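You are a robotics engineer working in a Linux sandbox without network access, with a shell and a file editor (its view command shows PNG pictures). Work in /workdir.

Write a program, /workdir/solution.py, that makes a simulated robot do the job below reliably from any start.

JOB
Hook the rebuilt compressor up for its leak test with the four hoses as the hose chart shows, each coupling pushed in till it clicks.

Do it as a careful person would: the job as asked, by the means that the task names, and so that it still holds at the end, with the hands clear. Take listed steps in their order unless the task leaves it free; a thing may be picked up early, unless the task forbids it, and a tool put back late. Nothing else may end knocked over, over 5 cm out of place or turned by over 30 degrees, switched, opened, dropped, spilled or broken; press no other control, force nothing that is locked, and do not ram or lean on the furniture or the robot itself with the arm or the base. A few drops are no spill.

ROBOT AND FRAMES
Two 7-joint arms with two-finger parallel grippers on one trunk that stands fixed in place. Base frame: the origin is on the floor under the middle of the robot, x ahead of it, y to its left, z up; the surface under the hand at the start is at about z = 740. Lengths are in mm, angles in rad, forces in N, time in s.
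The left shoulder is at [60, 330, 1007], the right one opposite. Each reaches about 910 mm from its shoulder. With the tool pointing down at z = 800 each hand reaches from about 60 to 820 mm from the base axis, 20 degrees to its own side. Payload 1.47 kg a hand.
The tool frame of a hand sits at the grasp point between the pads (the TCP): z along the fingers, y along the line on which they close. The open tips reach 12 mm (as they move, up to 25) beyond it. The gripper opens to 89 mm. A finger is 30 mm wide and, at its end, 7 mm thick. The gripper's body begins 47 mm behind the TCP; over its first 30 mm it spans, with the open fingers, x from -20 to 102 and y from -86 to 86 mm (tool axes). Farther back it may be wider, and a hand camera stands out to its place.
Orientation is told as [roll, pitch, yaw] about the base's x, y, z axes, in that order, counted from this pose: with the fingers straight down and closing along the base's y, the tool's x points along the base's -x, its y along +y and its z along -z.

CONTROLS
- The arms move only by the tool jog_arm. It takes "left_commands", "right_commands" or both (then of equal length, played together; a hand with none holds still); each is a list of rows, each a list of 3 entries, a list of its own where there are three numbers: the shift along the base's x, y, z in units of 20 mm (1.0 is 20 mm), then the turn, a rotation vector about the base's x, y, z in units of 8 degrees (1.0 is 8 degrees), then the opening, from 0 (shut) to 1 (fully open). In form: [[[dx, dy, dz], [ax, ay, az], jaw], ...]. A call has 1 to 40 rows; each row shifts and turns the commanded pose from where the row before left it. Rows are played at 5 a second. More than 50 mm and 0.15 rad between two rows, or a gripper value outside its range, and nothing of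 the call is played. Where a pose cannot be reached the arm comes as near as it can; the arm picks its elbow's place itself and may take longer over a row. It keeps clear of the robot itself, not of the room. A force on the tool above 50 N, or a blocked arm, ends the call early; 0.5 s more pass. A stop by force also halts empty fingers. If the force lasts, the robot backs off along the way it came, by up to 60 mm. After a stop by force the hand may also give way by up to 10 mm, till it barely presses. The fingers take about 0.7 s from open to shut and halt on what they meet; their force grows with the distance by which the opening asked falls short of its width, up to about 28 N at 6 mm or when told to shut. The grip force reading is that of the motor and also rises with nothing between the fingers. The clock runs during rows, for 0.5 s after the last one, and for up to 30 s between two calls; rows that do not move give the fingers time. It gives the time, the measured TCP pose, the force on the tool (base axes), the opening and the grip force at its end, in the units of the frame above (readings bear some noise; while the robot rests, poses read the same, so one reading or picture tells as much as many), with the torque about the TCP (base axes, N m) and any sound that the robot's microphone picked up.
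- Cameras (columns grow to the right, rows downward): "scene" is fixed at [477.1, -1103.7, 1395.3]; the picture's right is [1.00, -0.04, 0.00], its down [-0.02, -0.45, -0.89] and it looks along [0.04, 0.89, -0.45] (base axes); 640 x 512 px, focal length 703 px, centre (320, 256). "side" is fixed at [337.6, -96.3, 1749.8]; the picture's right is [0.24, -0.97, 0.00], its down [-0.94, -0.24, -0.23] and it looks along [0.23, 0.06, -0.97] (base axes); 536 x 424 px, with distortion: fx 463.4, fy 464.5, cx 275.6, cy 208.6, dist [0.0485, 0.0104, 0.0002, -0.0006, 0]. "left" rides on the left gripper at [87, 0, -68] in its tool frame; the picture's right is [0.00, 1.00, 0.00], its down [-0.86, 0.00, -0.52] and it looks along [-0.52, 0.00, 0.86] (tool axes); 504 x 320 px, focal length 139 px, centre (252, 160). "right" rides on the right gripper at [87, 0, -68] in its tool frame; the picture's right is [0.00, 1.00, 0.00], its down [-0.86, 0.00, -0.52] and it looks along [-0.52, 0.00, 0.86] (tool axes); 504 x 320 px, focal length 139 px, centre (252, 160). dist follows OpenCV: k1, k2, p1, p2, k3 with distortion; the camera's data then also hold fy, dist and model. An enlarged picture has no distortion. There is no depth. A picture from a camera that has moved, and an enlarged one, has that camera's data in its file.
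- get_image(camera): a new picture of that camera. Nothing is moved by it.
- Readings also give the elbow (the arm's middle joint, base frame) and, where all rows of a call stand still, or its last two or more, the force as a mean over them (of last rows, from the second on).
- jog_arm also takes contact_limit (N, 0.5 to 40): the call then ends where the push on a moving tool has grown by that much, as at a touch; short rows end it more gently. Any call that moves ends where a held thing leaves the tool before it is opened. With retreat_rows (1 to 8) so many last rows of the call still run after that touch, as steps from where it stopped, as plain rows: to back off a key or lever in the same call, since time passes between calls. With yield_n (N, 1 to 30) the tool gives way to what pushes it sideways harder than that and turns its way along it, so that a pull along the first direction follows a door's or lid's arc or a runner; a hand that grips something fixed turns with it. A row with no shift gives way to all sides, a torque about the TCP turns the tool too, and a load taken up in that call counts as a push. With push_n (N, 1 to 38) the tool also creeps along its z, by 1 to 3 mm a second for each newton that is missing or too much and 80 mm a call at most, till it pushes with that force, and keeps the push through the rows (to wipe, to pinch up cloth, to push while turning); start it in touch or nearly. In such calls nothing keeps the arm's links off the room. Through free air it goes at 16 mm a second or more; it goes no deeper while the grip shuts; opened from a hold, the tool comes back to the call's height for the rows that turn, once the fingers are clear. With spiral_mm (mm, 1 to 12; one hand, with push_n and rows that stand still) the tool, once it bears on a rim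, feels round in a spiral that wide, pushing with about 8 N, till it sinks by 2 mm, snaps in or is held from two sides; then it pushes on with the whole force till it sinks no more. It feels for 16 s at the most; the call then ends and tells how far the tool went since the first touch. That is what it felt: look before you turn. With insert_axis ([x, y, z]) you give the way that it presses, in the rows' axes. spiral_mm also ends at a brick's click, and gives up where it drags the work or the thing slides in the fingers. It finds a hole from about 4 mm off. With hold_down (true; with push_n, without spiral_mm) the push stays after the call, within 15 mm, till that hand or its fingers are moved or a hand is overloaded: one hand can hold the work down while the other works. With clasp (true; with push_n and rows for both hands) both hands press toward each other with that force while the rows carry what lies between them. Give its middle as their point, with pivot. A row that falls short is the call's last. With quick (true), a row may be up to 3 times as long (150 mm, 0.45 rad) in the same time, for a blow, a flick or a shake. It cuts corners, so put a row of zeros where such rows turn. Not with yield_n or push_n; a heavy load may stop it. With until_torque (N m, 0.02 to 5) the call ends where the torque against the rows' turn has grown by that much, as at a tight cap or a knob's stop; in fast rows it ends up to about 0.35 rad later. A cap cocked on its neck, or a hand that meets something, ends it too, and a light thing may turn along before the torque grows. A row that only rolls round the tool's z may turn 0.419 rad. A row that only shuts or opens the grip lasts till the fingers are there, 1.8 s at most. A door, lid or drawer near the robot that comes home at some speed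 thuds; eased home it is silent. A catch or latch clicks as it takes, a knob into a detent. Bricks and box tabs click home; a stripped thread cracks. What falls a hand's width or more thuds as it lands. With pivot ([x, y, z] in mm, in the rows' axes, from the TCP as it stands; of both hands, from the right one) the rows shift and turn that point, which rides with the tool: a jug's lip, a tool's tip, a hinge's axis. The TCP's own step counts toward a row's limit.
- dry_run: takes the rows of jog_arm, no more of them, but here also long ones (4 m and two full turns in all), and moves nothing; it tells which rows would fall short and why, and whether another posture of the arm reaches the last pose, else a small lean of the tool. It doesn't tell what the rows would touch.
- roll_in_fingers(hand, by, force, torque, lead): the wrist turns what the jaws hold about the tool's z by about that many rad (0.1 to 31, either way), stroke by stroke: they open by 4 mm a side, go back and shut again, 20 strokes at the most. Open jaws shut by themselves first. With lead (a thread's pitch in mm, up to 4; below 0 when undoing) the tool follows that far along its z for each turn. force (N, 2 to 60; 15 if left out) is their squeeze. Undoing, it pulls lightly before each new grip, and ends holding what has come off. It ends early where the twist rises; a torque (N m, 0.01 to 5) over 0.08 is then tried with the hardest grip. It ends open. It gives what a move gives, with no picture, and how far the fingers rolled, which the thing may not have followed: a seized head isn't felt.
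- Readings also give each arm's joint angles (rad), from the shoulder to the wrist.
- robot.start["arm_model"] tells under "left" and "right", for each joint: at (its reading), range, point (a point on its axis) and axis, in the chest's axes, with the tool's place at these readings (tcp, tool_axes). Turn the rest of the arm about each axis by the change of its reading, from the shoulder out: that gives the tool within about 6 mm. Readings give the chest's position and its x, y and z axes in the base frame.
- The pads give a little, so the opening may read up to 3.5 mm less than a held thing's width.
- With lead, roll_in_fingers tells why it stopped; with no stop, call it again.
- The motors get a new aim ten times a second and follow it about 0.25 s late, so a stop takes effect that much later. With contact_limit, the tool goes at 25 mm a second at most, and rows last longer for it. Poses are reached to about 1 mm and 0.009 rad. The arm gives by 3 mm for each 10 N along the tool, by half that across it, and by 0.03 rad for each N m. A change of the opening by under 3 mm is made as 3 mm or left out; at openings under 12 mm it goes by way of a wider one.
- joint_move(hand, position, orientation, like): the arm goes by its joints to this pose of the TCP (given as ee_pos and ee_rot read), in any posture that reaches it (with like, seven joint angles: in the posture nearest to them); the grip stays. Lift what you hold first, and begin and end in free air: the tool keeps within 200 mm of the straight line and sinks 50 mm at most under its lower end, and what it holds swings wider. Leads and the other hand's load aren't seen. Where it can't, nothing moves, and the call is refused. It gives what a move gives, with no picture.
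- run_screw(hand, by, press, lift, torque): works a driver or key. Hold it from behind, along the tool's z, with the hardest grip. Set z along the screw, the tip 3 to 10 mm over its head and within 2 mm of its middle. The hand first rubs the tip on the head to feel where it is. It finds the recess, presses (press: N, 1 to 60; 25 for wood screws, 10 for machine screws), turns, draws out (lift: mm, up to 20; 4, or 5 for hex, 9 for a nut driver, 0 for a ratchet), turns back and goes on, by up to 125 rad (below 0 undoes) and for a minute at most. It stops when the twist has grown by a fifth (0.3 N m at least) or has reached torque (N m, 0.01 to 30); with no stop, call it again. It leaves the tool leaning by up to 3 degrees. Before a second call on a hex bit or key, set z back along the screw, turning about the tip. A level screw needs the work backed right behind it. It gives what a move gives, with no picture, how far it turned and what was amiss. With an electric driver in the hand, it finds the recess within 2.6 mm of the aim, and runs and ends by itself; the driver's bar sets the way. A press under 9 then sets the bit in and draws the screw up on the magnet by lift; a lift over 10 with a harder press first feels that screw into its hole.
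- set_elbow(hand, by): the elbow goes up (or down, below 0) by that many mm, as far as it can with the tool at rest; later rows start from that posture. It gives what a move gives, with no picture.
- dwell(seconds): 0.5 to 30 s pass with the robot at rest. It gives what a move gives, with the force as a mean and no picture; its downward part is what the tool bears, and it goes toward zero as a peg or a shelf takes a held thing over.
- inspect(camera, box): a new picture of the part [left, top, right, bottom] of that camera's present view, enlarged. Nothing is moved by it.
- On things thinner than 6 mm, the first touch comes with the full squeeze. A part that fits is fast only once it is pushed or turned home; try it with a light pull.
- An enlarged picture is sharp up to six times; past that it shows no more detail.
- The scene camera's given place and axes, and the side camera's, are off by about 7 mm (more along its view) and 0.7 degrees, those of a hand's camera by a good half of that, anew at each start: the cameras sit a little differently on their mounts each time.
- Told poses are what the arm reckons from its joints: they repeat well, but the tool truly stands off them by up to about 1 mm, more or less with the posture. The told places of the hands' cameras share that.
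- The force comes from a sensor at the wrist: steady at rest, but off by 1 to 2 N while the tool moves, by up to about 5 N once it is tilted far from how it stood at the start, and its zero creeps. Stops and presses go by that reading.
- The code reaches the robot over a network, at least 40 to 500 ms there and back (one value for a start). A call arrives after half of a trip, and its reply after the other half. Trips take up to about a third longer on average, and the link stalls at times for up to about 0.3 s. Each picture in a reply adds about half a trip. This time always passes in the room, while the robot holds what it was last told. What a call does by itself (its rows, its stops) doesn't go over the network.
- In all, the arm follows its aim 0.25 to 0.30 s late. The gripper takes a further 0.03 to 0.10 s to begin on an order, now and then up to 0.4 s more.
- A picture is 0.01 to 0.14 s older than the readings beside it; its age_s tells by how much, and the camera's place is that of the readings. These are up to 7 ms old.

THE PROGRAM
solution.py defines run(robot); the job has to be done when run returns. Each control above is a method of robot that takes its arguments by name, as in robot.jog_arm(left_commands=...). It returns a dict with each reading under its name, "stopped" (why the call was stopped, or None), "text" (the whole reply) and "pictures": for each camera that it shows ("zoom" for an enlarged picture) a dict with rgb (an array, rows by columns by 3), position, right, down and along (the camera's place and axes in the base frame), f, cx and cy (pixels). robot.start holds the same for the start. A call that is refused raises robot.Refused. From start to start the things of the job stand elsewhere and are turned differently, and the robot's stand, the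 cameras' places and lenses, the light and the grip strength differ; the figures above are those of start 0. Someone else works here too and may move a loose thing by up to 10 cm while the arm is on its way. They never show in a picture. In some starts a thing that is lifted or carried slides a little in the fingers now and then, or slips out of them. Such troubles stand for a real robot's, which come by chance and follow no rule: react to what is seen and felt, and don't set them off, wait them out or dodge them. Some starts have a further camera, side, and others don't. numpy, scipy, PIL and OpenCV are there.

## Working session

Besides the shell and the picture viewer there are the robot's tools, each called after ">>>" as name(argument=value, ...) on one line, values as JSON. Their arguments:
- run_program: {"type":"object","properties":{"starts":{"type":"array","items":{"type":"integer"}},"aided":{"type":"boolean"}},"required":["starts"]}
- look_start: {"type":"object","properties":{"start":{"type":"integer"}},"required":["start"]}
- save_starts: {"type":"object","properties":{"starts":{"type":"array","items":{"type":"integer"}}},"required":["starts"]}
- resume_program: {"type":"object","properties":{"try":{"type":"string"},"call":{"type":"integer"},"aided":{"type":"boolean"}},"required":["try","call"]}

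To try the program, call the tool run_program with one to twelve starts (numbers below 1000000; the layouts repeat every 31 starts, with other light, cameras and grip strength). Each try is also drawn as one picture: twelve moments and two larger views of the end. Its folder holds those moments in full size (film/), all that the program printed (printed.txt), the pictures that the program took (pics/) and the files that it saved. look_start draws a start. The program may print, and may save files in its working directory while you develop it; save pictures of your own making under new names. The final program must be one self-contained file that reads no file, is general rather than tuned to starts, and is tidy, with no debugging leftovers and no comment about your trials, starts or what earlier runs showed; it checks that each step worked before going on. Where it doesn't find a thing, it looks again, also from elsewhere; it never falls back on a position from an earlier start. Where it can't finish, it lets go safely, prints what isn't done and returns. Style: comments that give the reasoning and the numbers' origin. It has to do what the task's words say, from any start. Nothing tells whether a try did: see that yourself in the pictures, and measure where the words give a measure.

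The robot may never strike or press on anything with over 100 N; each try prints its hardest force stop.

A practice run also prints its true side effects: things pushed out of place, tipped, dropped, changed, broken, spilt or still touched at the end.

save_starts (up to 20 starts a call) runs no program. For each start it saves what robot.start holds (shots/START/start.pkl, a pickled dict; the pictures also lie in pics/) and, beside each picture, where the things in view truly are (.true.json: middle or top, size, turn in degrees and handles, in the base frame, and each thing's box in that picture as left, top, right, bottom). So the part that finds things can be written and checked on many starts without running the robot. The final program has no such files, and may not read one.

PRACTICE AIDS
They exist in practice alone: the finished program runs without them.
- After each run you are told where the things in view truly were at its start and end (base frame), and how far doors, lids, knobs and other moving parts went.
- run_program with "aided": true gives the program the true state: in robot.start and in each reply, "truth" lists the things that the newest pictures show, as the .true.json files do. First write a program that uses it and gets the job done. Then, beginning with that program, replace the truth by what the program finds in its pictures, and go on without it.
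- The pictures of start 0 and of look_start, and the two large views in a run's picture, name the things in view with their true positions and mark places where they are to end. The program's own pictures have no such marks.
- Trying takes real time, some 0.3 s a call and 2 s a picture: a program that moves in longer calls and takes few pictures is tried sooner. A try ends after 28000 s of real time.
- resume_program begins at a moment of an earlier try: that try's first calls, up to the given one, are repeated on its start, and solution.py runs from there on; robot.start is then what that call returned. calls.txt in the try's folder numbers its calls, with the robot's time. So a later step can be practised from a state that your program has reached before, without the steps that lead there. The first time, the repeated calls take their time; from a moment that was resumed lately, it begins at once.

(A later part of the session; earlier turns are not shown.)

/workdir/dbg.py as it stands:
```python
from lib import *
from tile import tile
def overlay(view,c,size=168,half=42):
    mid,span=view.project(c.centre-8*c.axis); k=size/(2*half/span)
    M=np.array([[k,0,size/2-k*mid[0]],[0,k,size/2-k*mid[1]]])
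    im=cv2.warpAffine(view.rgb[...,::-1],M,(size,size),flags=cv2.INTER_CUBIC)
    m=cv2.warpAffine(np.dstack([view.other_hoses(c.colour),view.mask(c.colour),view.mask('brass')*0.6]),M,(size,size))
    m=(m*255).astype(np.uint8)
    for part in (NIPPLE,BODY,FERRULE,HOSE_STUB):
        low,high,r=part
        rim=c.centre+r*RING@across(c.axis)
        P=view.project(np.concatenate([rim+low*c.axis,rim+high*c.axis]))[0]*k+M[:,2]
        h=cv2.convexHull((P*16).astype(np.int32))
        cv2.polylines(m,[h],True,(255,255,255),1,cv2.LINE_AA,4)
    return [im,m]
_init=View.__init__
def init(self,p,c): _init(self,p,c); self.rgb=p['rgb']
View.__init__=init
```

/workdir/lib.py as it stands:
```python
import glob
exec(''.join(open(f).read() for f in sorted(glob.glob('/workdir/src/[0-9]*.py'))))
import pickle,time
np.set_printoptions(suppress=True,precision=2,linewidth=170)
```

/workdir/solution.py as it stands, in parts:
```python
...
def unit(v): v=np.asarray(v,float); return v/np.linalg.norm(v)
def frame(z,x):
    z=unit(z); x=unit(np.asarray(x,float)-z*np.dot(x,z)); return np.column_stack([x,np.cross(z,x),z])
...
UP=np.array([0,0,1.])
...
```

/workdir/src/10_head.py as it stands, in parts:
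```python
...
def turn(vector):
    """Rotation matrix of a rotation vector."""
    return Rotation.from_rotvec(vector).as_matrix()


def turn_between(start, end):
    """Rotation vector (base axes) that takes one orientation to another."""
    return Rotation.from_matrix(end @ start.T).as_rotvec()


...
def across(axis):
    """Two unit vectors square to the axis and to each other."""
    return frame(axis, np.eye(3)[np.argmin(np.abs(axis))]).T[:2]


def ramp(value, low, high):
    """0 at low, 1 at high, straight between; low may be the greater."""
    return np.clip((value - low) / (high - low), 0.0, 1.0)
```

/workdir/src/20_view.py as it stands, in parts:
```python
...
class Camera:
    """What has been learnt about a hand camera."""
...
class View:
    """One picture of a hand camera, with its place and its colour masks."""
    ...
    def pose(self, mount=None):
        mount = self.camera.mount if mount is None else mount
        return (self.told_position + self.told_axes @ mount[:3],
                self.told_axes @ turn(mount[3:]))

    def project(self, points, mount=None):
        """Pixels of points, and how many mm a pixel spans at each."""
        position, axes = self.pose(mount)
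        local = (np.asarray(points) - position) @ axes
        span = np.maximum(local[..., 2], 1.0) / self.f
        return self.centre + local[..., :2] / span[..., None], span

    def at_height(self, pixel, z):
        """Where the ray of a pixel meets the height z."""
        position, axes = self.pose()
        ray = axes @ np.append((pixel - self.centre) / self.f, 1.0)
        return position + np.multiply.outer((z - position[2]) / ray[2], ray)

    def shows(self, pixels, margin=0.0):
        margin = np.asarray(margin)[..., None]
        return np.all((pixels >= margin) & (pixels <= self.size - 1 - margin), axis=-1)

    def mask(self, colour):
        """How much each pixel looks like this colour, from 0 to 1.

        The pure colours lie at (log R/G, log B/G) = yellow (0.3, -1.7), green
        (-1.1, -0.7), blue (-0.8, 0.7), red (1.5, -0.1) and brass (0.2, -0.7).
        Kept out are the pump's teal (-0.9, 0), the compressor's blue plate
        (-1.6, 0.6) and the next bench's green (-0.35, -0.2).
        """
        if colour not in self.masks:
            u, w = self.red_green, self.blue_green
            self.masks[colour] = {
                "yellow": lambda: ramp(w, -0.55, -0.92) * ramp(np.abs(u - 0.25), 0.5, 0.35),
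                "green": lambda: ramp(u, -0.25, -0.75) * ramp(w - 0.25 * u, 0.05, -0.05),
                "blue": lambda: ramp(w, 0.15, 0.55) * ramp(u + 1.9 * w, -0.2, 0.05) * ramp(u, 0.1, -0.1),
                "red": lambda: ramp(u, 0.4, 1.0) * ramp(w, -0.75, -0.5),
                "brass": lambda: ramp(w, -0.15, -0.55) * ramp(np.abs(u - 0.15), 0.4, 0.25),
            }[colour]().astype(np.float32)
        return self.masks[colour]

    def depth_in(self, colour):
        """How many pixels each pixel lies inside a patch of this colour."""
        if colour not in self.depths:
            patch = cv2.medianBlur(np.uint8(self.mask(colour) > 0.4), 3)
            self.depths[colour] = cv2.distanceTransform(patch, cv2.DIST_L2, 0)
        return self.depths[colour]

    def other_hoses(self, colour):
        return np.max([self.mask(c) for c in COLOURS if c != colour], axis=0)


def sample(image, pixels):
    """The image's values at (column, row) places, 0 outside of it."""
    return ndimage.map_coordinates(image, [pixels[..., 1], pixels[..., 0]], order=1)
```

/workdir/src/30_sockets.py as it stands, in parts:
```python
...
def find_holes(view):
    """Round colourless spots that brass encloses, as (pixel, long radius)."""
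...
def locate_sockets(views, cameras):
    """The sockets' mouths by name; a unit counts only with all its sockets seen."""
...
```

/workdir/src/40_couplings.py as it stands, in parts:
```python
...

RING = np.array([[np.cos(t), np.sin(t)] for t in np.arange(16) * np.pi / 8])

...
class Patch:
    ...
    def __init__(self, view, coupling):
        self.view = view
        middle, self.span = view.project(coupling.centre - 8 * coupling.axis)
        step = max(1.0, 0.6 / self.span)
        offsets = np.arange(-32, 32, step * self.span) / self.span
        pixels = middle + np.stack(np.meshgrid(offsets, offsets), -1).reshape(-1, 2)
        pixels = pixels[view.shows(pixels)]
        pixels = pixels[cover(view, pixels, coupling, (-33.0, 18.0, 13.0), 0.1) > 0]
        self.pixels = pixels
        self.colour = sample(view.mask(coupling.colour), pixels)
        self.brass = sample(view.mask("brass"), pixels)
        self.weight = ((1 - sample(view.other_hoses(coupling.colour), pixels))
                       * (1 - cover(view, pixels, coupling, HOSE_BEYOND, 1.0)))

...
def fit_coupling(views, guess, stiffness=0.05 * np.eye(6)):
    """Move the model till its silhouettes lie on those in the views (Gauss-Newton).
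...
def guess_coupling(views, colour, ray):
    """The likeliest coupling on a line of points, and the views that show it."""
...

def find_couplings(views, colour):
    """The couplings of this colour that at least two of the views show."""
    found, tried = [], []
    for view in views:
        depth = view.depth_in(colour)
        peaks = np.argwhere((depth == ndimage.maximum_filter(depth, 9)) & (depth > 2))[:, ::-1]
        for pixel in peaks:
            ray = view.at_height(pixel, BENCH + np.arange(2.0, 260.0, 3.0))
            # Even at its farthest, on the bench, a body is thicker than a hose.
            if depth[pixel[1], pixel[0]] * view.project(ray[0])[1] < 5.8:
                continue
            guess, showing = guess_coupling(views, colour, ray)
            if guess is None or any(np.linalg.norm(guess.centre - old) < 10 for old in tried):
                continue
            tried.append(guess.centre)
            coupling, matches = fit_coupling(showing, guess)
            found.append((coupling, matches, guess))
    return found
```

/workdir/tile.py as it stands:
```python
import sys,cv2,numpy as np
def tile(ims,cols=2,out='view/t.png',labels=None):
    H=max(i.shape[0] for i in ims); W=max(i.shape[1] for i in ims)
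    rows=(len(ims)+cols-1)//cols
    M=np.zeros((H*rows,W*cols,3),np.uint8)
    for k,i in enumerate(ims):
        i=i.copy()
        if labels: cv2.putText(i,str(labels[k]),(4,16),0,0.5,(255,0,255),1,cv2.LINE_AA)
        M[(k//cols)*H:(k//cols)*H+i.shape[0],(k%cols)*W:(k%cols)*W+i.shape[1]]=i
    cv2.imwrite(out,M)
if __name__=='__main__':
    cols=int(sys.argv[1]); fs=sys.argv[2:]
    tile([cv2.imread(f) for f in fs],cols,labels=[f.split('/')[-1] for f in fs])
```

View /workdir/view/t.png

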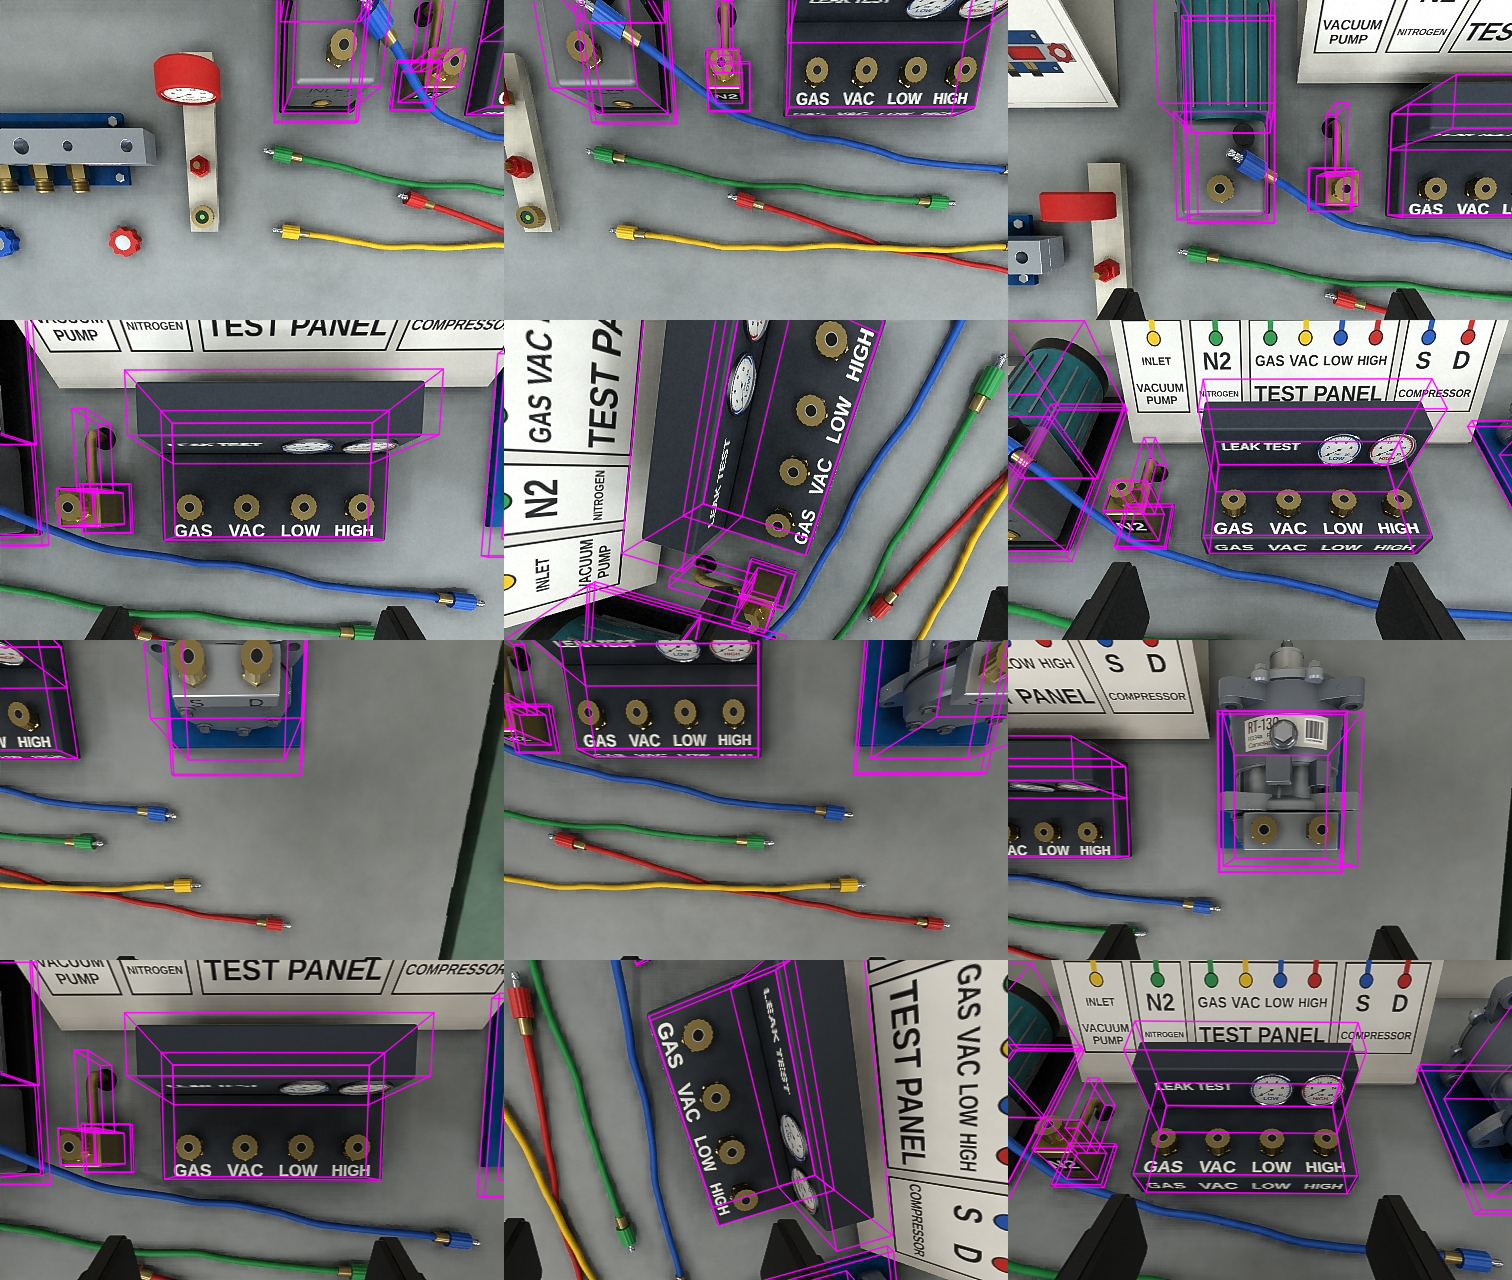

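```bash
cd /workdir && python3 - <<'E'
s=open('src/20_view.py').read()
s=s.replace("ramp(w, 0.15, 0.55) * ramp(u + 1.9 * w","ramp(w, 0.22, 0.62) * ramp(u + 1.9 * w")
open('src/20_view.py','w').write(s)
s=open('src/40_couplings.py').read()
a=s.index("def find_couplings")
s=s[:a]+'''def has_hose(view, coupling):
    """False if no hose is where the coupling's must be, which rules out caps and knobs."""
    ring = coupling.centre - 48 * coupling.axis + 6 * RING @ across(coupling.axis)
    pixels = view.project(ring)[0]
    return not view.shows(pixels).all() or sample(view.hoses(), pixels).max() > 0.5


def find_couplings(views, colour):
    """The couplings of this colour that at least two views show, the surest first."""
    found, tried = [], []
    for view in views:
        depth = view.depth_in(colour)
        peaks = np.argwhere((depth == ndimage.maximum_filter(depth, 9)) & (depth > 2))[:, ::-1]
        for pixel in peaks:
            ray = view.at_height(pixel, BENCH + np.arange(2.0, 260.0, 3.0))
            # Even at its farthest, on the bench, a body is thicker than a hose.
            if depth[pixel[1], pixel[0]] * view.project(ray[0])[1] < 5.8:
                continue
            guess, showing = guess_coupling(views, colour, ray)
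            if guess is None or any(np.linalg.norm(guess.centre - old) < 10 for old in tried):
                continue
            tried.append(guess.centre)
            coupling, doubts = fit_coupling(showing, guess)
            doubt = np.sort(doubts)[1]
            if doubt < MOST_DOUBT and all(has_hose(view, coupling) for view in showing):
                found.append((doubt, coupling))
    couplings = []
    for _, coupling in sorted(found, key=lambda pair: pair[0]):
        if all(np.linalg.norm(coupling.centre - other.centre) > 14 for other in couplings):
            couplings.append(coupling)
    return couplings
'''
s=s.replace('RING = np.array','MOST_DOUBT = 0.4                   # couplings score under 0.3, look-alikes mostly over 0.5\nRING = np.array')
s=s.replace('view.other_hoses(coupling.colour)','view.hoses(but=coupling.colour)')
open('src/40_couplings.py','w').write(s)
s=open('src/20_view.py').read()
s=s.replace('''    def other_hoses(self, colour):
        return np.max([self.mask(c) for c in COLOURS if c != colour], axis=0)''','''    def hoses(self, but=None):
        return np.max([self.mask(colour) for colour in COLOURS if colour != but], axis=0)''')
open('src/20_view.py','w').write(s)
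s=open('dbg.py').read().replace('view.other_hoses(c.colour)','view.hoses(c.colour)'); open('dbg.py','w').write(s)
E
cat > src/50_hand.py <<'E'

# ---------------------------------------------------------------- arms

Pose = namedtuple("Pose", "position axes")

TOOL_DOWN = np.diag([-1.0, 1.0, -1.0])       # the tool's axes at roll = pitch = yaw = 0
CAMERA_PLACE = np.array([87.0, 0.0, -68.0])  # in tool axes, from the task
CAMERA_AXES = frame([-0.516, 0.0, 0.856], [0.0, 1.0, 0.0])
PICTURE = np.array([504.0, 320.0])
FOCAL = 139.0
OPENING = 89.0
EASY_JOINTS = [-0.05, -0.49, -0.12, 2.22, -0.03, 1.23, -0.16]   # elbow up, wrist mid-range


def pitched(degrees, yaw=0.0):
    """Tool axes with the camera on the far side, pitched up from straight down."""
    pitch = np.radians(degrees)
    return turn(UP * np.radians(yaw)) @ frame([np.sin(pitch), 0, -np.cos(pitch)],
                                              [np.cos(pitch), 0, np.sin(pitch)])


def camera_at(place, axes):
    """The tool's pose that puts its camera at this place."""
    return Pose(np.asarray(place, float) - axes @ CAMERA_PLACE, axes)


class Hand:
    """One arm with its gripper and its camera."""

    def __init__(self, robot, name):
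        self.robot, self.name, self.camera = robot, name, Camera()
        self.side = 1 if name == "left" else -1
        self.home = Pose(np.array([430.0, 400.0 * self.side, 1080.0]), pitched(10))
        self.note(robot.start)
        self.gap = self.width

    def note(self, reply):
        def read(key):
            return np.array(reply[f"{self.name}_{key}"], float)

        self.pose = Pose(read("ee_pos"), Rotation.from_euler("xyz", read("ee_rot")).as_matrix() @ TOOL_DOWN)
        self.force, self.width = read("ft_force"), float(read("grip_width"))
        self.stopped, self.text = reply.get("stopped"), reply.get("text", "")

    def row(self, shift=np.zeros(3), spin=np.zeros(3)):
        return [(shift / 20).tolist(), (spin / np.radians(8)).tolist(), self.gap / OPENING]

    def rows(self, path, pace, swing):
        """Rows along the path, each of pace mm and swing rad at the most."""
        rows = []
        for start, end in zip([self.pose, *path], path):
            shift, spin = end.position - start.position, turn_between(start.axes, end.axes)
            count = int(max(np.linalg.norm(shift) / pace, np.linalg.norm(spin) / swing)) + 1
            rows += [self.row(shift / count, spin / count)] * count
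        return rows

    def play(self, rows, **limits):
        for first in range(0, len(rows), 40):
            self.note(self.robot.jog_arm(**{f"{self.name}_commands": rows[first:first + 40]}, **limits))
            if self.stopped:
                break

    def move(self, *path, pace=40.0, **limits):
        """Go along the path; tells whether the tool got to its end."""
        self.play(self.rows(path, pace, 0.13), **limits)
        return np.linalg.norm(self.pose.position - path[-1].position) < 5 and not self.stopped

    def shift(self, by, **options):
        return self.move(Pose(self.pose.position + by, self.pose.axes), **options)

    def reaches(self, *path):
        rows = self.rows(path, 400.0, 1.0)
        return "fall short" not in self.robot.dry_run(**{f"{self.name}_commands": rows})["text"]

    def set_gap(self, gap):
        self.gap = gap
        self.play([self.row()] * 2)

    def unwind(self):
        """Go home in a posture that leaves every joint room to turn."""
        angles = Rotation.from_matrix(self.home.axes @ TOOL_DOWN).as_euler("xyz")
        self.note(self.robot.joint_move(hand=self.name, position=self.home.position.tolist(),
                                        orientation=angles.tolist(), like=EASY_JOINTS))

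    def settle(self):
        self.note(self.robot.dwell(seconds=0.5))

    def look(self, target, zoom):
        """An enlarged picture with the target as near to its middle as can be."""
        position, axes = self.pose
        local = ((target - position) @ axes - CAMERA_PLACE) @ CAMERA_AXES
        size = PICTURE / zoom
        corner = np.clip((PICTURE - size) / 2 + FOCAL * local[:2] / max(local[2], 1.0), 0, PICTURE - size)
        box = [int(round(edge)) for edge in (*corner, *(corner + size))]
        return View(self.robot.inspect(camera=self.name, box=box)["pictures"]["zoom"], self.camera)

    def look_from(self, pose, target, zoom):
        self.move(pose)
        self.settle()
        return self.look(np.asarray(target, float), zoom)
E
cat > src/60_job.py <<'E'

# ---------------------------------------------------------------- the job

CHART = {"green": ("N2", "GAS"), "yellow": ("INLET", "VAC"), "red": ("HIGH", "D"), "blue": ("LOW", "S")}
LEAN = np.radians(15)
TIP = np.array([0.0, 0.0, 24.5])
SEATED = 12.0


def grasp_pose(coupling, roll, bench):
    axis = coupling.axis
    approach = turn(axis * roll) @ frame(axis, -UP)[:, 0]
    axes = frame(approach * np.cos(LEAN) + axis * np.sin(LEAN), -axis)
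    tip = coupling.centre - 5.5 * axis + 6.0 * approach
    lowest = tip[2] - np.abs(axes[2, :2]) @ [15.0, 15.0]
    if lowest < bench + 0.5:
        tip = tip + approach * (bench + 0.5 - lowest) / approach[2]
    return Pose(tip - axes @ TIP, axes)


def in_tool(coupling, pose):
    return coupling._replace(centre=(coupling.centre - pose.position) @ pose.axes, axis=coupling.axis @ pose.axes)


def in_base(held, pose):
    return held._replace(centre=pose.position + pose.axes @ held.centre, axis=pose.axes @ held.axis)


def upright(held, centre, yaw=0.0):
    """The tool's pose that stands the held coupling nipple down at this place."""
    axes = turn(UP * yaw) @ frame(-UP, [1, 0, 0]) @ frame(held.axis, [0, 0, 1]).T
    return Pose(centre - axes @ held.centre, axes)


class Job:
    def __init__(self, robot):
        self.robot = robot
        self.hands = [Hand(robot, "left"), Hand(robot, "right")]
        self.sockets = {}
        self.middle = np.array([700.0, 25.0, BENCH])
        self.bench = BENCH
        self.plugged = set()

    def survey(self, hand):
        views = []
        for out in (340, 115):
            place = self.middle + [-135, hand.side * out, 390]
            views.append(hand.look_from(camera_at(place, pitched(15)), place - [5, 0, 390], 2.0))
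        return views

    def find_sockets(self):
        cameras = [hand.camera for hand in self.hands]
        views = []
        for hand in self.hands:
            hand.unwind()
        for hand in self.hands:
            side = hand.side
            outer = self.middle + ([0, 250, 90] if side > 0 else [0, -300, 150])
            panel = self.middle + [0, 0, 52]
            for target, offset, axes in (
                    (outer, [-30, 40 * side, 270], pitched(25)),
                    (outer, [-190, 0, 220], pitched(60)),
                    (outer, [-60, -90 * side, 250], pitched(25)),
                    (panel, [-30, 0, 270], pitched(25)),
                    (panel, [-60, -60 * side, 250], pitched(10, -70 * side)),
                    (panel, [-180, 30 * side, 230], pitched(60))):
                views.append(hand.look_from(camera_at(target + offset, axes), target, 2.2))
            hand.move(hand.home)
        self.sockets = locate_sockets(views, cameras)
        print({k: v.round(1).tolist() for k, v in self.sockets.items()}, [c.mount for c in cameras])
        self.middle = (self.sockets["VAC"] + self.sockets["LOW"]) / 2
        self.bench = self.middle[2] = np.mean([p[2] - SOCKETS[n] for n, p in self.sockets.items()])

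    def pick(self, hand, coupling, views):
        grasp = grasp_pose(coupling, 0.0, self.bench)
        hand.gap = 28.0
        high = Pose(grasp.position - 170 * grasp.axes[:, 2], grasp.axes)
        first = hand.look_from(high, coupling.centre, 4.0)
        side = Pose(high.position + 90 * grasp.axes[:, 1] * np.sign(-grasp.axes[0, 1]) + 60 * grasp.axes[:, 2], grasp.axes)
        second = hand.look_from(side, coupling.centre, 4.0)
        near = Pose(grasp.position - 45 * grasp.axes[:, 2], grasp.axes)
        third = hand.look_from(near, coupling.centre, 4.0)
        better, doubts = fit_coupling([first, second, third], coupling)
        print("pick", coupling, "->", better, doubts)
        coupling = better
        grasp = grasp_pose(coupling, 0.0, self.bench)
        hand.move(Pose(grasp.position - 25 * grasp.axes[:, 2], grasp.axes))
        hand.move(grasp, pace=5, contact_limit=10)
        hand.set_gap(0.0)
        print("width", hand.width, hand.force, hand.pose.position - grasp.position)
        held = in_tool(coupling, hand.pose)
        held = held._replace(centre=held.centre * [1, 0, 1], axis=unit(held.axis * [1, 0, 1]))
        self.measure(hand, held)
        return held

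    def measure(self, hand, held):
        hand.settle()
        guess = in_base(held, hand.pose)
        view = hand.look(guess.centre, 4.0)
        coupling, doubts = fit_coupling([view], guess, 1.0 * np.eye(6))
        seen = in_tool(coupling, hand.pose)
        print("held", held.centre, held.axis, "seen", seen.centre, seen.axis, doubts)
        return view, seen

    def plug(self, hand, held, name):
        socket = self.sockets[name]
        lifted = Pose(hand.pose.position + 60 * UP, hand.pose.axes)
        staging = upright(held, socket + [-90, 0, 90])
        hand.move(lifted, staging, upright(held, socket + [0, 0, 50]), pace=25)
        view, seen = self.measure(hand, held)
        for pixel, radius in find_holes(view):
            print("hole", view.at_height(pixel, socket[2]) - socket)
        zero = hand.force
        hand.move(upright(held, socket + [0, 0, 27]), pace=10)
        for _ in range(16):
            hand.play([hand.row(-1.0 * UP)] * 3)
            print("push", (in_base(held, hand.pose).centre - socket).round(1), (hand.force - zero).round(1), "snap" in hand.text)
            if "snap" in hand.text or (hand.force - zero)[2] > 38:
                break
        load = (hand.force - zero)[2]
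        hand.play([hand.row(load / 1.5 / 6 * UP)] * 6)
        print("unloaded", (in_base(held, hand.pose).centre - socket).round(1), (hand.force - zero).round(1))
        hand.set_gap(32.0)
        back = Pose(hand.pose.position - 110 * hand.pose.axes[:, 2], hand.pose.axes)
        hand.move(back, Pose(np.array([430, back.position[1], 1060]), pitched(30)), hand.home)
        self.plugged.add(name)

    def step(self, colour, name):
        views = []
        for hand in self.hands:
            views += self.survey(hand)
            hand.move(hand.home)
        couplings = find_couplings(views, colour)
        print(colour, [(c.centre.round(1), c.axis.round(2)) for c in couplings])
        loose = [c for c in couplings if all(np.linalg.norm(c.centre - s - SEATED * UP) > 12 for s in self.sockets.values())]
        coupling = max(loose, key=lambda c: c.centre[1] * (1 if name == CHART[colour][0] else -1))
        hand = self.hands[0 if coupling.centre[1] + self.sockets[name][1] > 0 else 1]
        held = self.pick(hand, coupling, views)
        self.plug(hand, held, name)


def run(robot):
    job = Job(robot)
    job.find_sockets()
    for colour, name in (("green", "N2"), ("green", "GAS"), ("yellow", "INLET"), ("yellow", "VAC"), ("blue", "S"), ("blue", "LOW"), ("red", "D"), ("red", "HIGH")):
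        print("=====", colour, name)
        job.step(colour, name)
E
cat > devtail.py <<'E'


# ======== development only ========
import pickle, traceback
np.set_printoptions(suppress=True, precision=2, linewidth=200)
LOG = []
class Spy:
    def __init__(s, r): s._r = r; s.start = r.start; s.Refused = r.Refused; s.n = 0
    def __getattr__(s, name):
        def call(**k):
            r = getattr(s._r, name)(**k); s.n += 1
            keep = {a: b for a, b in r.items() if a != 'truth'}
            LOG.append((s.n, name, k, keep))
            t = r.get('text', '')
            odd = [l[:150] for l in t.split('\n') if any(w in l for w in ('leant', 'heard', 'stopped in', 'fell short', 'falls short', 'left the', 'slid'))]
            if odd and name != 'dry_run': print('   #%d' % s.n, name, odd)
            return r
        return call
_run = run
_print = print
SPY = None
def print(*a, **k): _print('[%d]' % (SPY.n if SPY else 0), *a, **k)
_vinit = View.__init__
def _init(self, p, c):
    _vinit(self, p, c); self.n = SPY.n
View.__init__ = _init
def run(robot):
    global SPY
    SPY = Spy(robot)
    try: _run(SPY)
    except Exception: traceback.print_exc()
    finally: pickle.dump(LOG, open('log.pkl', 'wb'))
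E
cat > build.sh <<'E'
#!/bin/bash
# build.sh [dev]  -> solution.py
cd /workdir; cat src/[0-9]*.py > solution.py
if [ "$1" = dev ]; then cat devtail.py >> solution.py; fi
python3 -m py_compile solution.py && wc -l solution.py
E
chmod +x build.sh; ./build.sh dev
```

```text
689 solution.py
```

>>> run_program(starts=[0])

```text
start 0: the program ran to its end; ended at 418 s after 285 calls; force stops 0; side effects: none; picture: runs/012_start0/film.png
truly, at the start (base frame, mm): green hose middle [541.0, 84.0, 745.0]; green coupling middle [549.0, -128.0, 748.0], turned 16.0 degrees; green coupling middle [534.0, 297.0, 748.0], turned -164.0 degrees; yellow hose middle [446.0, -28.0, 745.0]; yellow coupling middle [431.0, -295.0, 748.0], turned 13.0 degrees; yellow coupling middle [461.0, 240.0, 748.0], turned -162.0 degrees; blue hose middle [584.0, 45.0, 745.0]; blue coupling middle [605.0, 292.0, 748.0], turned -167.0 degrees; blue coupling middle [564.0, -202.0, 748.0], turned 9.0 degrees; red hose middle [496.0, -68.0, 745.0]; red coupling middle [508.0, 189.0, 748.0], turned -165.0 degrees; red coupling middle [484.0, -325.0, 748.0], turned 12.0 degrees; sight glass middle [525.0, 425.0, 758.0], turned -90.0 degrees; high-side valve middle [585.0, 425.0, 766.0], turned -90.0 degrees; high-side gauge middle [660.0, 425.0, 792.0], turned -90.0 degrees; high-side handwheel middle [490.0, 535.0, 748.0], turned 90.0 degrees
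truly, at the end (base frame, mm): green hose middle [685.0, 110.0, 923.0]; green coupling middle [675.0, 75.0, 804.0], turned 91.0 degrees; green coupling middle [675.0, 170.0, 823.0], turned -179.0 degrees; yellow hose middle [731.0, 155.0, 881.0]; yellow coupling middle [675.0, 25.0, 804.0], turned 135.0 degrees; yellow coupling middle [891.0, 241.0, 757.0], turned 171.0 degrees; blue hose middle [664.0, -133.0, 940.0]; blue coupling middle [633.0, -20.0, 765.0], turned -164.0 degrees; blue coupling middle [675.0, -276.0, 902.0], turned -180.0 degrees; red hose middle [494.0, -68.0, 745.0]; red coupling middle [508.0, 189.0, 748.0], turned 177.0 degrees; red coupling middle [484.0, -325.0, 748.0], turned -3.0 degrees; sight glass middle [525.0, 425.0, 758.0], turned -90.0 degrees; high-side valve middle [585.0, 425.0, 766.0], turned -90.0 degrees; high-side gauge middle [660.0, 425.0, 792.0], turned -90.0 degrees; high-side handwheel middle [490.0, 535.0, 748.0], turned 90.0 degrees
 hole [  1.02 -51.47   0.  ]
[209] hole [-11.58   2.     0.  ]
[211] push [-0.2  0.3 24.8] [0.2 0.  0.9] False
[212] push [ 0.5 -0.6 23.2] [1.6 0.  3.7] False
[213] push [ 0.5 -0.2 22.6] [ 0.5 -0.7  6.3] False
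[214] push [ 0.6 -0.2 21.5] [-2.9 -3.1 10.9] False
[215] push [ 0.5 -0.5 18.6] [-2.  -2.8  9.9] False
[216] push [ 0.3 -0.5 18.5] [-3.7 -4.3 14.1] False
[217] push [ 0.4 -0.3 17.8] [-5.1 -5.6 17.9] False
[218] push [ 0.3 -0.3 17.5] [-6.  -6.6 20.9] False
[219] push [ 0.3 -0.3 16.9] [-7.5 -7.7 24.4] False
[220] push [ 0.2 -0.3 16.5] [-8.6 -8.7 27.4] False
[221]    #221 jog_arm ['heard: snap']
[221] push [ 1.1 -0.5 12.2] [-7.  -7.6 25.4] True
[222] unloaded [ 1.4 -0.6 12.2] [ 1.8 -1.5  3.3]
[224] ===== blue S
[238] blue [(array([605.6, 291.9, 748.4]), array([0.09, 1.  , 0.01])), (array([ 563. , -202.4,  749.3]), array([-0.1 , -0.99,  0.05]))]
[247] pick Coupling(colour='blue', centre=array([ 562.97, -202.38,  749.26]), axis=array([-0.1 , -0.99,  0.05])) -> Coupling(colour='blue', centre=array([ 563.3 , -201.7 ,  749.76]), axis=array([-0.1 , -0.99,  0.03])) [0.06 0.06 0.08]
[250] width 16.5 [-1.3 -0.3  3.6] [0.57 0.34 1.1 ]
[252] held [-6.65 -0.   22.4 ] [-0.97 -0.    0.26] seen [-6.18 -0.33 22.87] [-0.97  0.01  0.25] [0.34]
[255] held [-6.65 -0.   22.4 ] [-0.97 -0.    0.26] seen [-6.08 -0.15 22.78] [-0.97  0.    0.24] [0.33]
[255] hole [ 0.63 -0.74  0.  ]
[257] push [ 0.   0.5 24.8] [ 0.5 -0.1  0.3] False
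[258] push [-0.5 -0.6 22.9] [-1.4 -1.6  2.2] False
[259] push [-0.7 -0.5 21.9] [-3.4 -2.5  5.9] False
[260] push [-0.8 -0.4 21. ] [-3.5 -2.7  9. ] False
[261] push [-0.7 -0.6 18. ] [-3.7 -2.6  9.2] False
[262] push [-0.8 -0.6 17.7] [-3.9 -2.8 12.8] False
[263] push [-0.8 -0.7 17.2] [-4.5 -3.4 16.5] False
[264] push [-0.8 -0.7 17. ] [-4.5 -3.6 19.1] False
[265] push [-1.1 -0.6 16.8] [-4.9 -3.8 23.4] False
[266] push [-1.2 -0.6 16.4] [-4.8 -4.  26.4] False
[267] push [-1.1 -0.5 16.3] [-4.9 -4.2 30.7] False
[268]    #268 jog_arm ['heard: snap']
[268] push [-0.  -0.5 11. ] [-4.6 -4.4 27.2] True
[269] unloaded [ 0.5 -0.8 11. ] [-0.3 -2.3  3. ]
[271] ===== blue LOW
[285] blue []
Traceback (most recent call last):
  File "solution.py", line 687, in run
    try: _run(SPY)
         ~~~~^^^^^
  File "solution.py", line 657, in run
    job.step(colour, name)
    ~~~~~~~~^^^^^^^^^^^^^^
  File "solution.py", line 646, in step
    coupling = max(loose, key=lambda c: c.centre[1] * (1 if name == CHART[colour][0] else -1))
ValueError: max() iterable argument is empty
```

```bash
cd /workdir && grep -v "push" runs/012_start0/printed.txt | cut -c1-260 | head -70
```

```text
[40] {'INLET': [674.4, 284.9, 843.6], 'GAS': [674.3, 75.1, 791.8], 'VAC': [674.2, 25.2, 791.9], 'LOW': [674.1, -24.9, 791.9], 'HIGH': [674.0, -74.8, 792.1], 'S': [674.2, -275.7, 890.3], 'D': [674.1, -323.8, 889.9], 'N2': [674.5, 169.8, 810.7]} [array([ 1.76,  
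[40] ===== green N2
[54] green [(array([534.4, 296.8, 746.7]), array([-0.03,  1.  , -0.07])), (array([ 548. , -128.2,  748.6]), array([ 0.05, -1.  , -0.  ]))]
[63] pick Coupling(colour='green', centre=array([534.35, 296.78, 746.71]), axis=array([-0.03,  1.  , -0.07])) -> Coupling(colour='green', centre=array([533.23, 297.44, 748.25]), axis=array([-0.03,  1.  ,  0.  ])) [0.05 0.07 0.1 ]
[66] width 16.5 [-0.4  0.   3.4] [-0.61 -0.46  0.22]
[68] held [-6.69 -0.   22.48] [-0.97 -0.    0.26] seen [-7.47  0.51 22.96] [-0.97 -0.    0.24] [0.24]
[71] held [-6.69 -0.   22.48] [-0.97 -0.    0.26] seen [-8.14  0.94 22.09] [-0.97 -0.01  0.23] [0.18]
[71] hole [-0.66 -0.49  0.  ]
[81]    #81 jog_arm ['heard: snap']
[82] unloaded [ 0.3  0.3 11.5] [0.  2.3 2.1]
[84] ===== green GAS
[98] green [(array([565.6, -88.7, 759.8]), array([-0.26, -0.57, -0.78]))]
[107] pick Coupling(colour='green', centre=array([565.63, -88.71, 759.85]), axis=array([-0.26, -0.57, -0.78])) -> Coupling(colour='green', centre=array([566.32, -89.49, 762.18]), axis=array([-0.28, -0.56, -0.78])) [0.06 0.06 0.09]
[110] width 17.5 [ 0.2 -0.2  0. ] [-0.34  0.29  0.06]
[112] held [-7.07  0.   20.09] [-0.97 -0.    0.25] seen [-6.26 -0.48 20.42] [-0.97  0.01  0.25] [0.16]
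[115] held [-7.07  0.   20.09] [-0.97 -0.    0.25] seen [-5.77  0.   20.76] [-0.97  0.    0.24] [0.23]
[115] hole [ 46.52 -10.52   0.  ]
[115] hole [ 1.03 -0.57  0.  ]
[115] hole [ 2.31 68.78  0.  ]
[129]    #129 jog_arm ['heard: snap']
[130] unloaded [ 1.9 -0.6 10.5] [ 0.7 -1.2  3.3]
[132] ===== yellow INLET
[146] yellow [(array([461.9, 239.1, 745.9]), array([ 0.04,  1.  , -0.07])), (array([ 430.6, -294.1,  750.2]), array([-0.09, -0.99, -0.07]))]
[155] pick Coupling(colour='yellow', centre=array([461.95, 239.09, 745.95]), axis=array([ 0.04,  1.  , -0.07])) -> Coupling(colour='yellow', centre=array([460.98, 240.43, 747.93]), axis=array([ 0.06,  1.  , -0.01])) [0.04 0.06 0.07]
[158] width 16.5 [0.1 0.4 0.1] [ 0.41 -0.48  0.56]
[160] held [-6.59  0.   22.8 ] [-0.97 -0.    0.26] seen [-7.25  0.29 22.9 ] [-0.97 -0.    0.23] [0.31]
[163] held [-6.59  0.   22.8 ] [-0.97 -0.    0.26] seen [-7.19  0.64 21.81] [-0.98 -0.    0.19] [0.34]
[163] hole [6.84 1.38 0.  ]
[163] hole [-0.36 -0.29  0.  ]
[163] hole [-12.12 -67.21   0.  ]
[163] hole [-21.2  -69.18   0.  ]
[176] unloaded [-0.2  0.6 23.9] [1.3 0.8 6.2]
[178] ===== yellow VAC
[192] yellow [(array([ 484.3, -135.4,  749.2]), array([-0.2 , -0.97, -0.12]))]
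[201] pick Coupling(colour='yellow', centre=array([ 484.27, -135.39,  749.22]), axis=array([-0.2 , -0.97, -0.12])) -> Coupling(colour='yellow', centre=array([ 483.83, -135.81,  750.85]), axis=array([-0.19, -0.98, -0.09])) [0.08 0.1  0.09]
[204] width 16.5 [ 1.9 -1.3  6. ] [1.11 0.24 1.57]
[206] held [-7.01 -0.   21.76] [-0.97 -0.    0.26] seen [-5.85 -0.37 21.23] [-0.97  0.01  0.26] [0.36]
[207]    #207 jog_arm ['heard: thud']
[209] held [-7.01 -0.   21.76] [-0.97 -0.    0.26] seen [-5.9   0.02 20.99] [-0.98 -0.    0.22] [0.34]
[209] hole [ 9.36 -9.95  0.  ]
[209] hole [ 1.01 -0.62  0.  ]
[209] hole [  1.02 -51.47   0.  ]
[209] hole [-11.58   2.     0.  ]
[221]    #221 jog_arm ['heard: snap']
[222] unloaded [ 1.4 -0.6 12.2] [ 1.8 -1.5  3.3]
[224] ===== blue S
[238] blue [(array([605.6, 291.9, 748.4]), array([0.09, 1.  , 0.01])), (array([ 563. , -202.4,  749.3]), array([-0.1 , -0.99,  0.05]))]
[247] pick Coupling(colour='blue', centre=array([ 562.97, -202.38,  749.26]), axis=array([-0.1 , -0.99,  0.05])) -> Coupling(colour='blue', centre=array([ 563.3 , -201.7 ,  749.76]), axis=array([-0.1 , -0.99,  0.03])) [0.06 0.06 0.08]
[250] width 16.5 [-1.3 -0.3  3.6] [0.57 0.34 1.1 ]
[252] held [-6.65 -0.   22.4 ] [-0.97 -0.    0.26] seen [-6.18 -0.33 22.87] [-0.97  0.01  0.25] [0.34]
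[255] held [-6.65 -0.   22.4 ] [-0.97 -0.    0.26] seen [-6.08 -0.15 22.78] [-0.97  0.    0.24] [0.33]
[255] hole [ 0.63 -0.74  0.  ]
[268]    #268 jog_arm ['heard: snap']
[269] unloaded [ 0.5 -0.8 11. ] [-0.3 -2.3  3. ]
[271] ===== blue LOW
[285] blue []
Traceback (most recent call last):
  File "solution.py", line 687, in run
    try: _run(SPY)
         ~~~~^^^^^
  File "solution.py", line 657, in run
    job.step(colour, name)
    ~~~~~~~~^^^^^^^^^^^^^^
  File "solution.py", line 646, in step
    coupling = max(loose, key=lambda c: c.centre[1] * (1 if name == CHART[colour][0] else -1))
ValueError: max() iterable argument is empty
```

View /workdir/runs/012_start0/film.png

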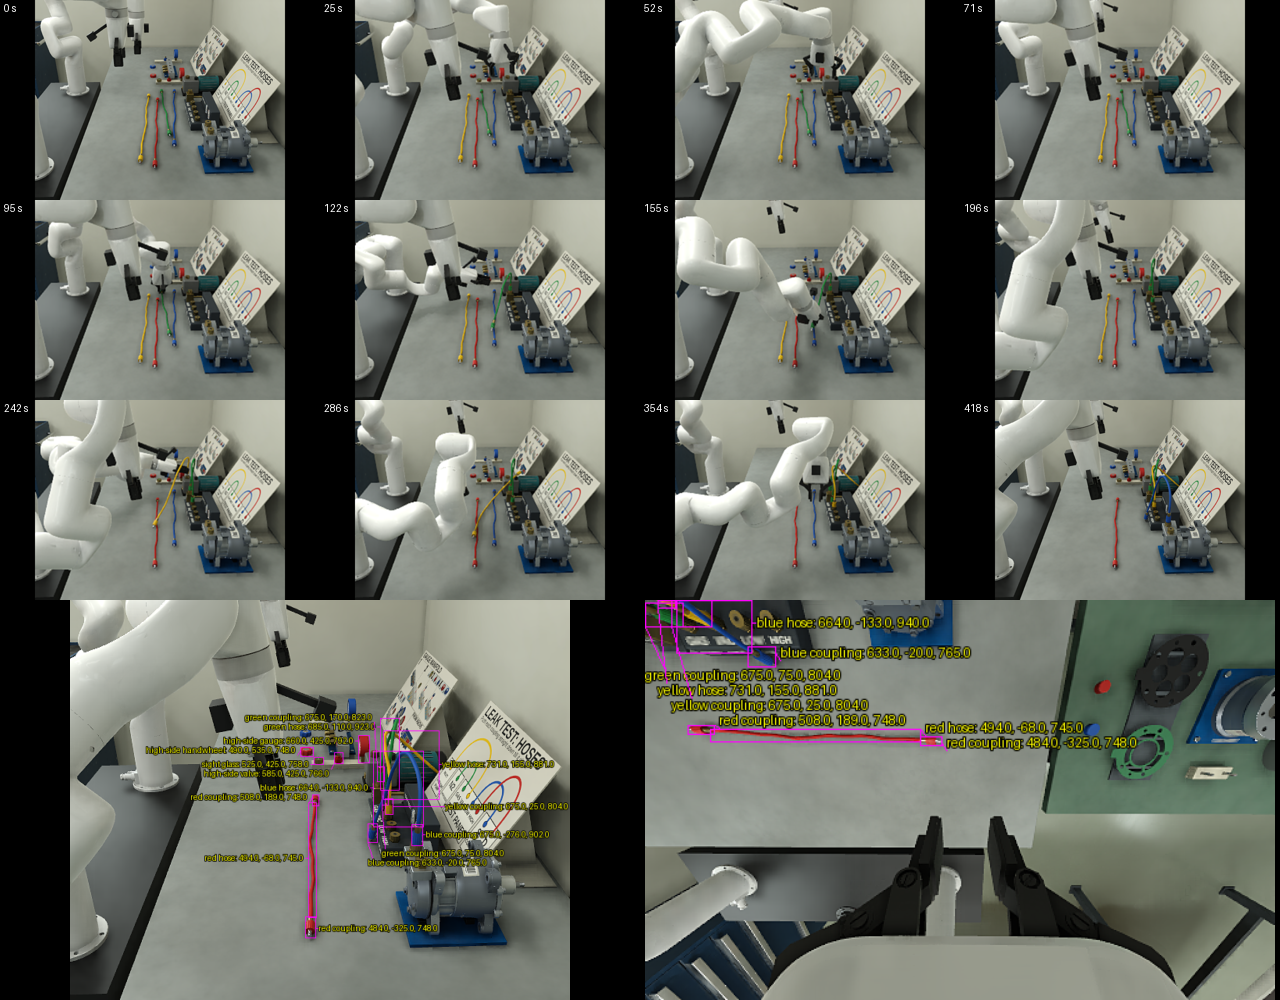

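```bash
cd /workdir && cat > pics.py <<'E'
import sys,pickle
from tile import tile
L=pickle.load(open('runs/%s/log.pkl'%sys.argv[1],'rb'))
cols=int(sys.argv[2]); want=[]
for a in sys.argv[3:]:
    if '-' in a: lo,hi=map(int,a.split('-')); want+=range(lo,hi+1)
    else: want.append(int(a))
P=[(n,p['rgb'][...,::-1].copy(),k.get('camera')) for n,name,k,r in L if n in want for p in r.get('pictures',{}).values()]
tile([p[1] for p in P],cols,labels=['%d %s'%(p[0],p[2]) for p in P])
E
python3 pics.py 012_start0 3 160 163 115 255 209 272-285
```

```text
(no output)
```

View /workdir/view/t.png

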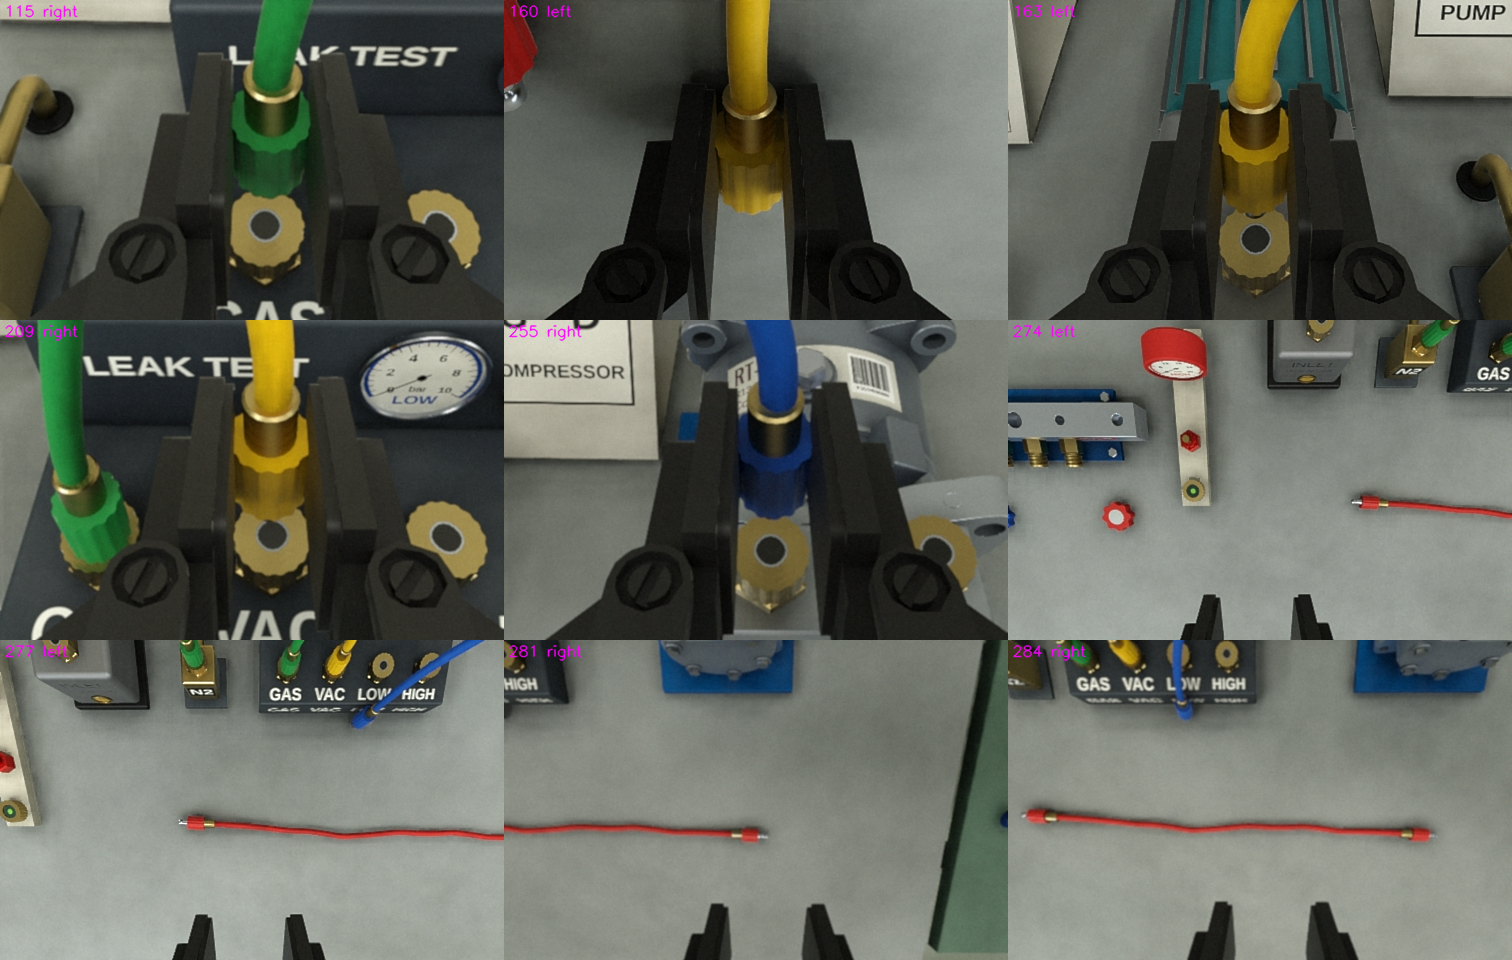

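```bash
cd /workdir && cat src/[0-5]*.py > solution.py && cat >> solution.py <<'E'
import pickle
def run(robot):
    L,R=Hand(robot,'left'),Hand(robot,'right'); out=[]
    L.unwind(); R.unwind(); L.note(robot.dwell(seconds=0.5))
    # right camera looks level along +y at the left gripper
    axes=turn(UP*np.radians(90))@pitched(100)
    R.move(Pose(np.array([450,-330,1000.]),pitched(20,90)))
    R.move(camera_at([450,-250,1010],pitched(90,90)))
    L.gap=28
    for yaw in (0,-90):
        L.move(Pose(np.array([450,150,900.]),pitched(0,yaw) if yaw==0 else pitched(0,90)))
        L.settle(); R.settle()
        p=robot.inspect(camera='right',box=[150,20,402,180])['pictures']['zoom']
        q=robot.get_image(camera='right')['pictures']['right']
        out.append((tuple(L.pose),p,q))
    pickle.dump(out,open('g.pkl','wb'))
E
```

```text
(no output)
```

>>> run_program(starts=[0])

```text
start 0: the program ran to its end; ended at 28 s after 15 calls; force stops 0; side effects: none; picture: runs/013_start0/film.png
truly, at the start (base frame, mm): green hose middle [541.0, 84.0, 745.0]; green coupling middle [549.0, -128.0, 748.0], turned 16.0 degrees; green coupling middle [534.0, 297.0, 748.0], turned -164.0 degrees; yellow hose middle [446.0, -28.0, 745.0]; yellow coupling middle [431.0, -295.0, 748.0], turned 13.0 degrees; yellow coupling middle [461.0, 240.0, 748.0], turned -162.0 degrees; blue hose middle [584.0, 45.0, 745.0]; blue coupling middle [605.0, 292.0, 748.0], turned -167.0 degrees; blue coupling middle [564.0, -202.0, 748.0], turned 9.0 degrees; red hose middle [496.0, -68.0, 745.0]; red coupling middle [508.0, 189.0, 748.0], turned -165.0 degrees; red coupling middle [484.0, -325.0, 748.0], turned 12.0 degrees; sight glass middle [525.0, 425.0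, 758.0], turned -90.0 degrees; high-side valve middle [585.0, 425.0, 766.0], turned -90.0 degrees; high-side gauge middle [660.0, 425.0, 792.0], turned -90.0 degrees; high-side handwheel middle [490.0, 535.0, 748.0], turned 90.0 degrees
truly, at the end (base frame, mm): green hose middle [541.0, 84.0, 745.0]; green coupling middle [549.0, -128.0, 748.0], turned 16.0 degrees; green coupling middle [534.0, 297.0, 748.0], turned -164.0 degrees; yellow hose middle [446.0, -28.0, 745.0]; yellow coupling middle [431.0, -295.0, 748.0], turned 13.0 degrees; yellow coupling middle [461.0, 240.0, 748.0], turned -162.0 degrees; blue hose middle [584.0, 45.0, 745.0]; blue coupling middle [605.0, 292.0, 748.0], turned -167.0 degrees; blue coupling middle [564.0, -202.0, 748.0], turned 9.0 degrees; red hose middle [496.0, -68.0, 745.0]; red coupling middle [508.0, 189.0, 748.0], turned -165.0 degrees; red coupling middle [484.0, -325.0, 748.0], turned 12.0 degrees; sight glass middle [525.0, 425.0, 758.0], turned -90.0 degrees; high-side valve middle [585.0, 425.0, 766.0], turned -90.0 degrees; high-side gauge middle [660.0, 425.0, 792.0], turned -90.0 degrees; high-side handwheel middle [490.0, 535.0, 748.0], turned 90.0 degrees
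```

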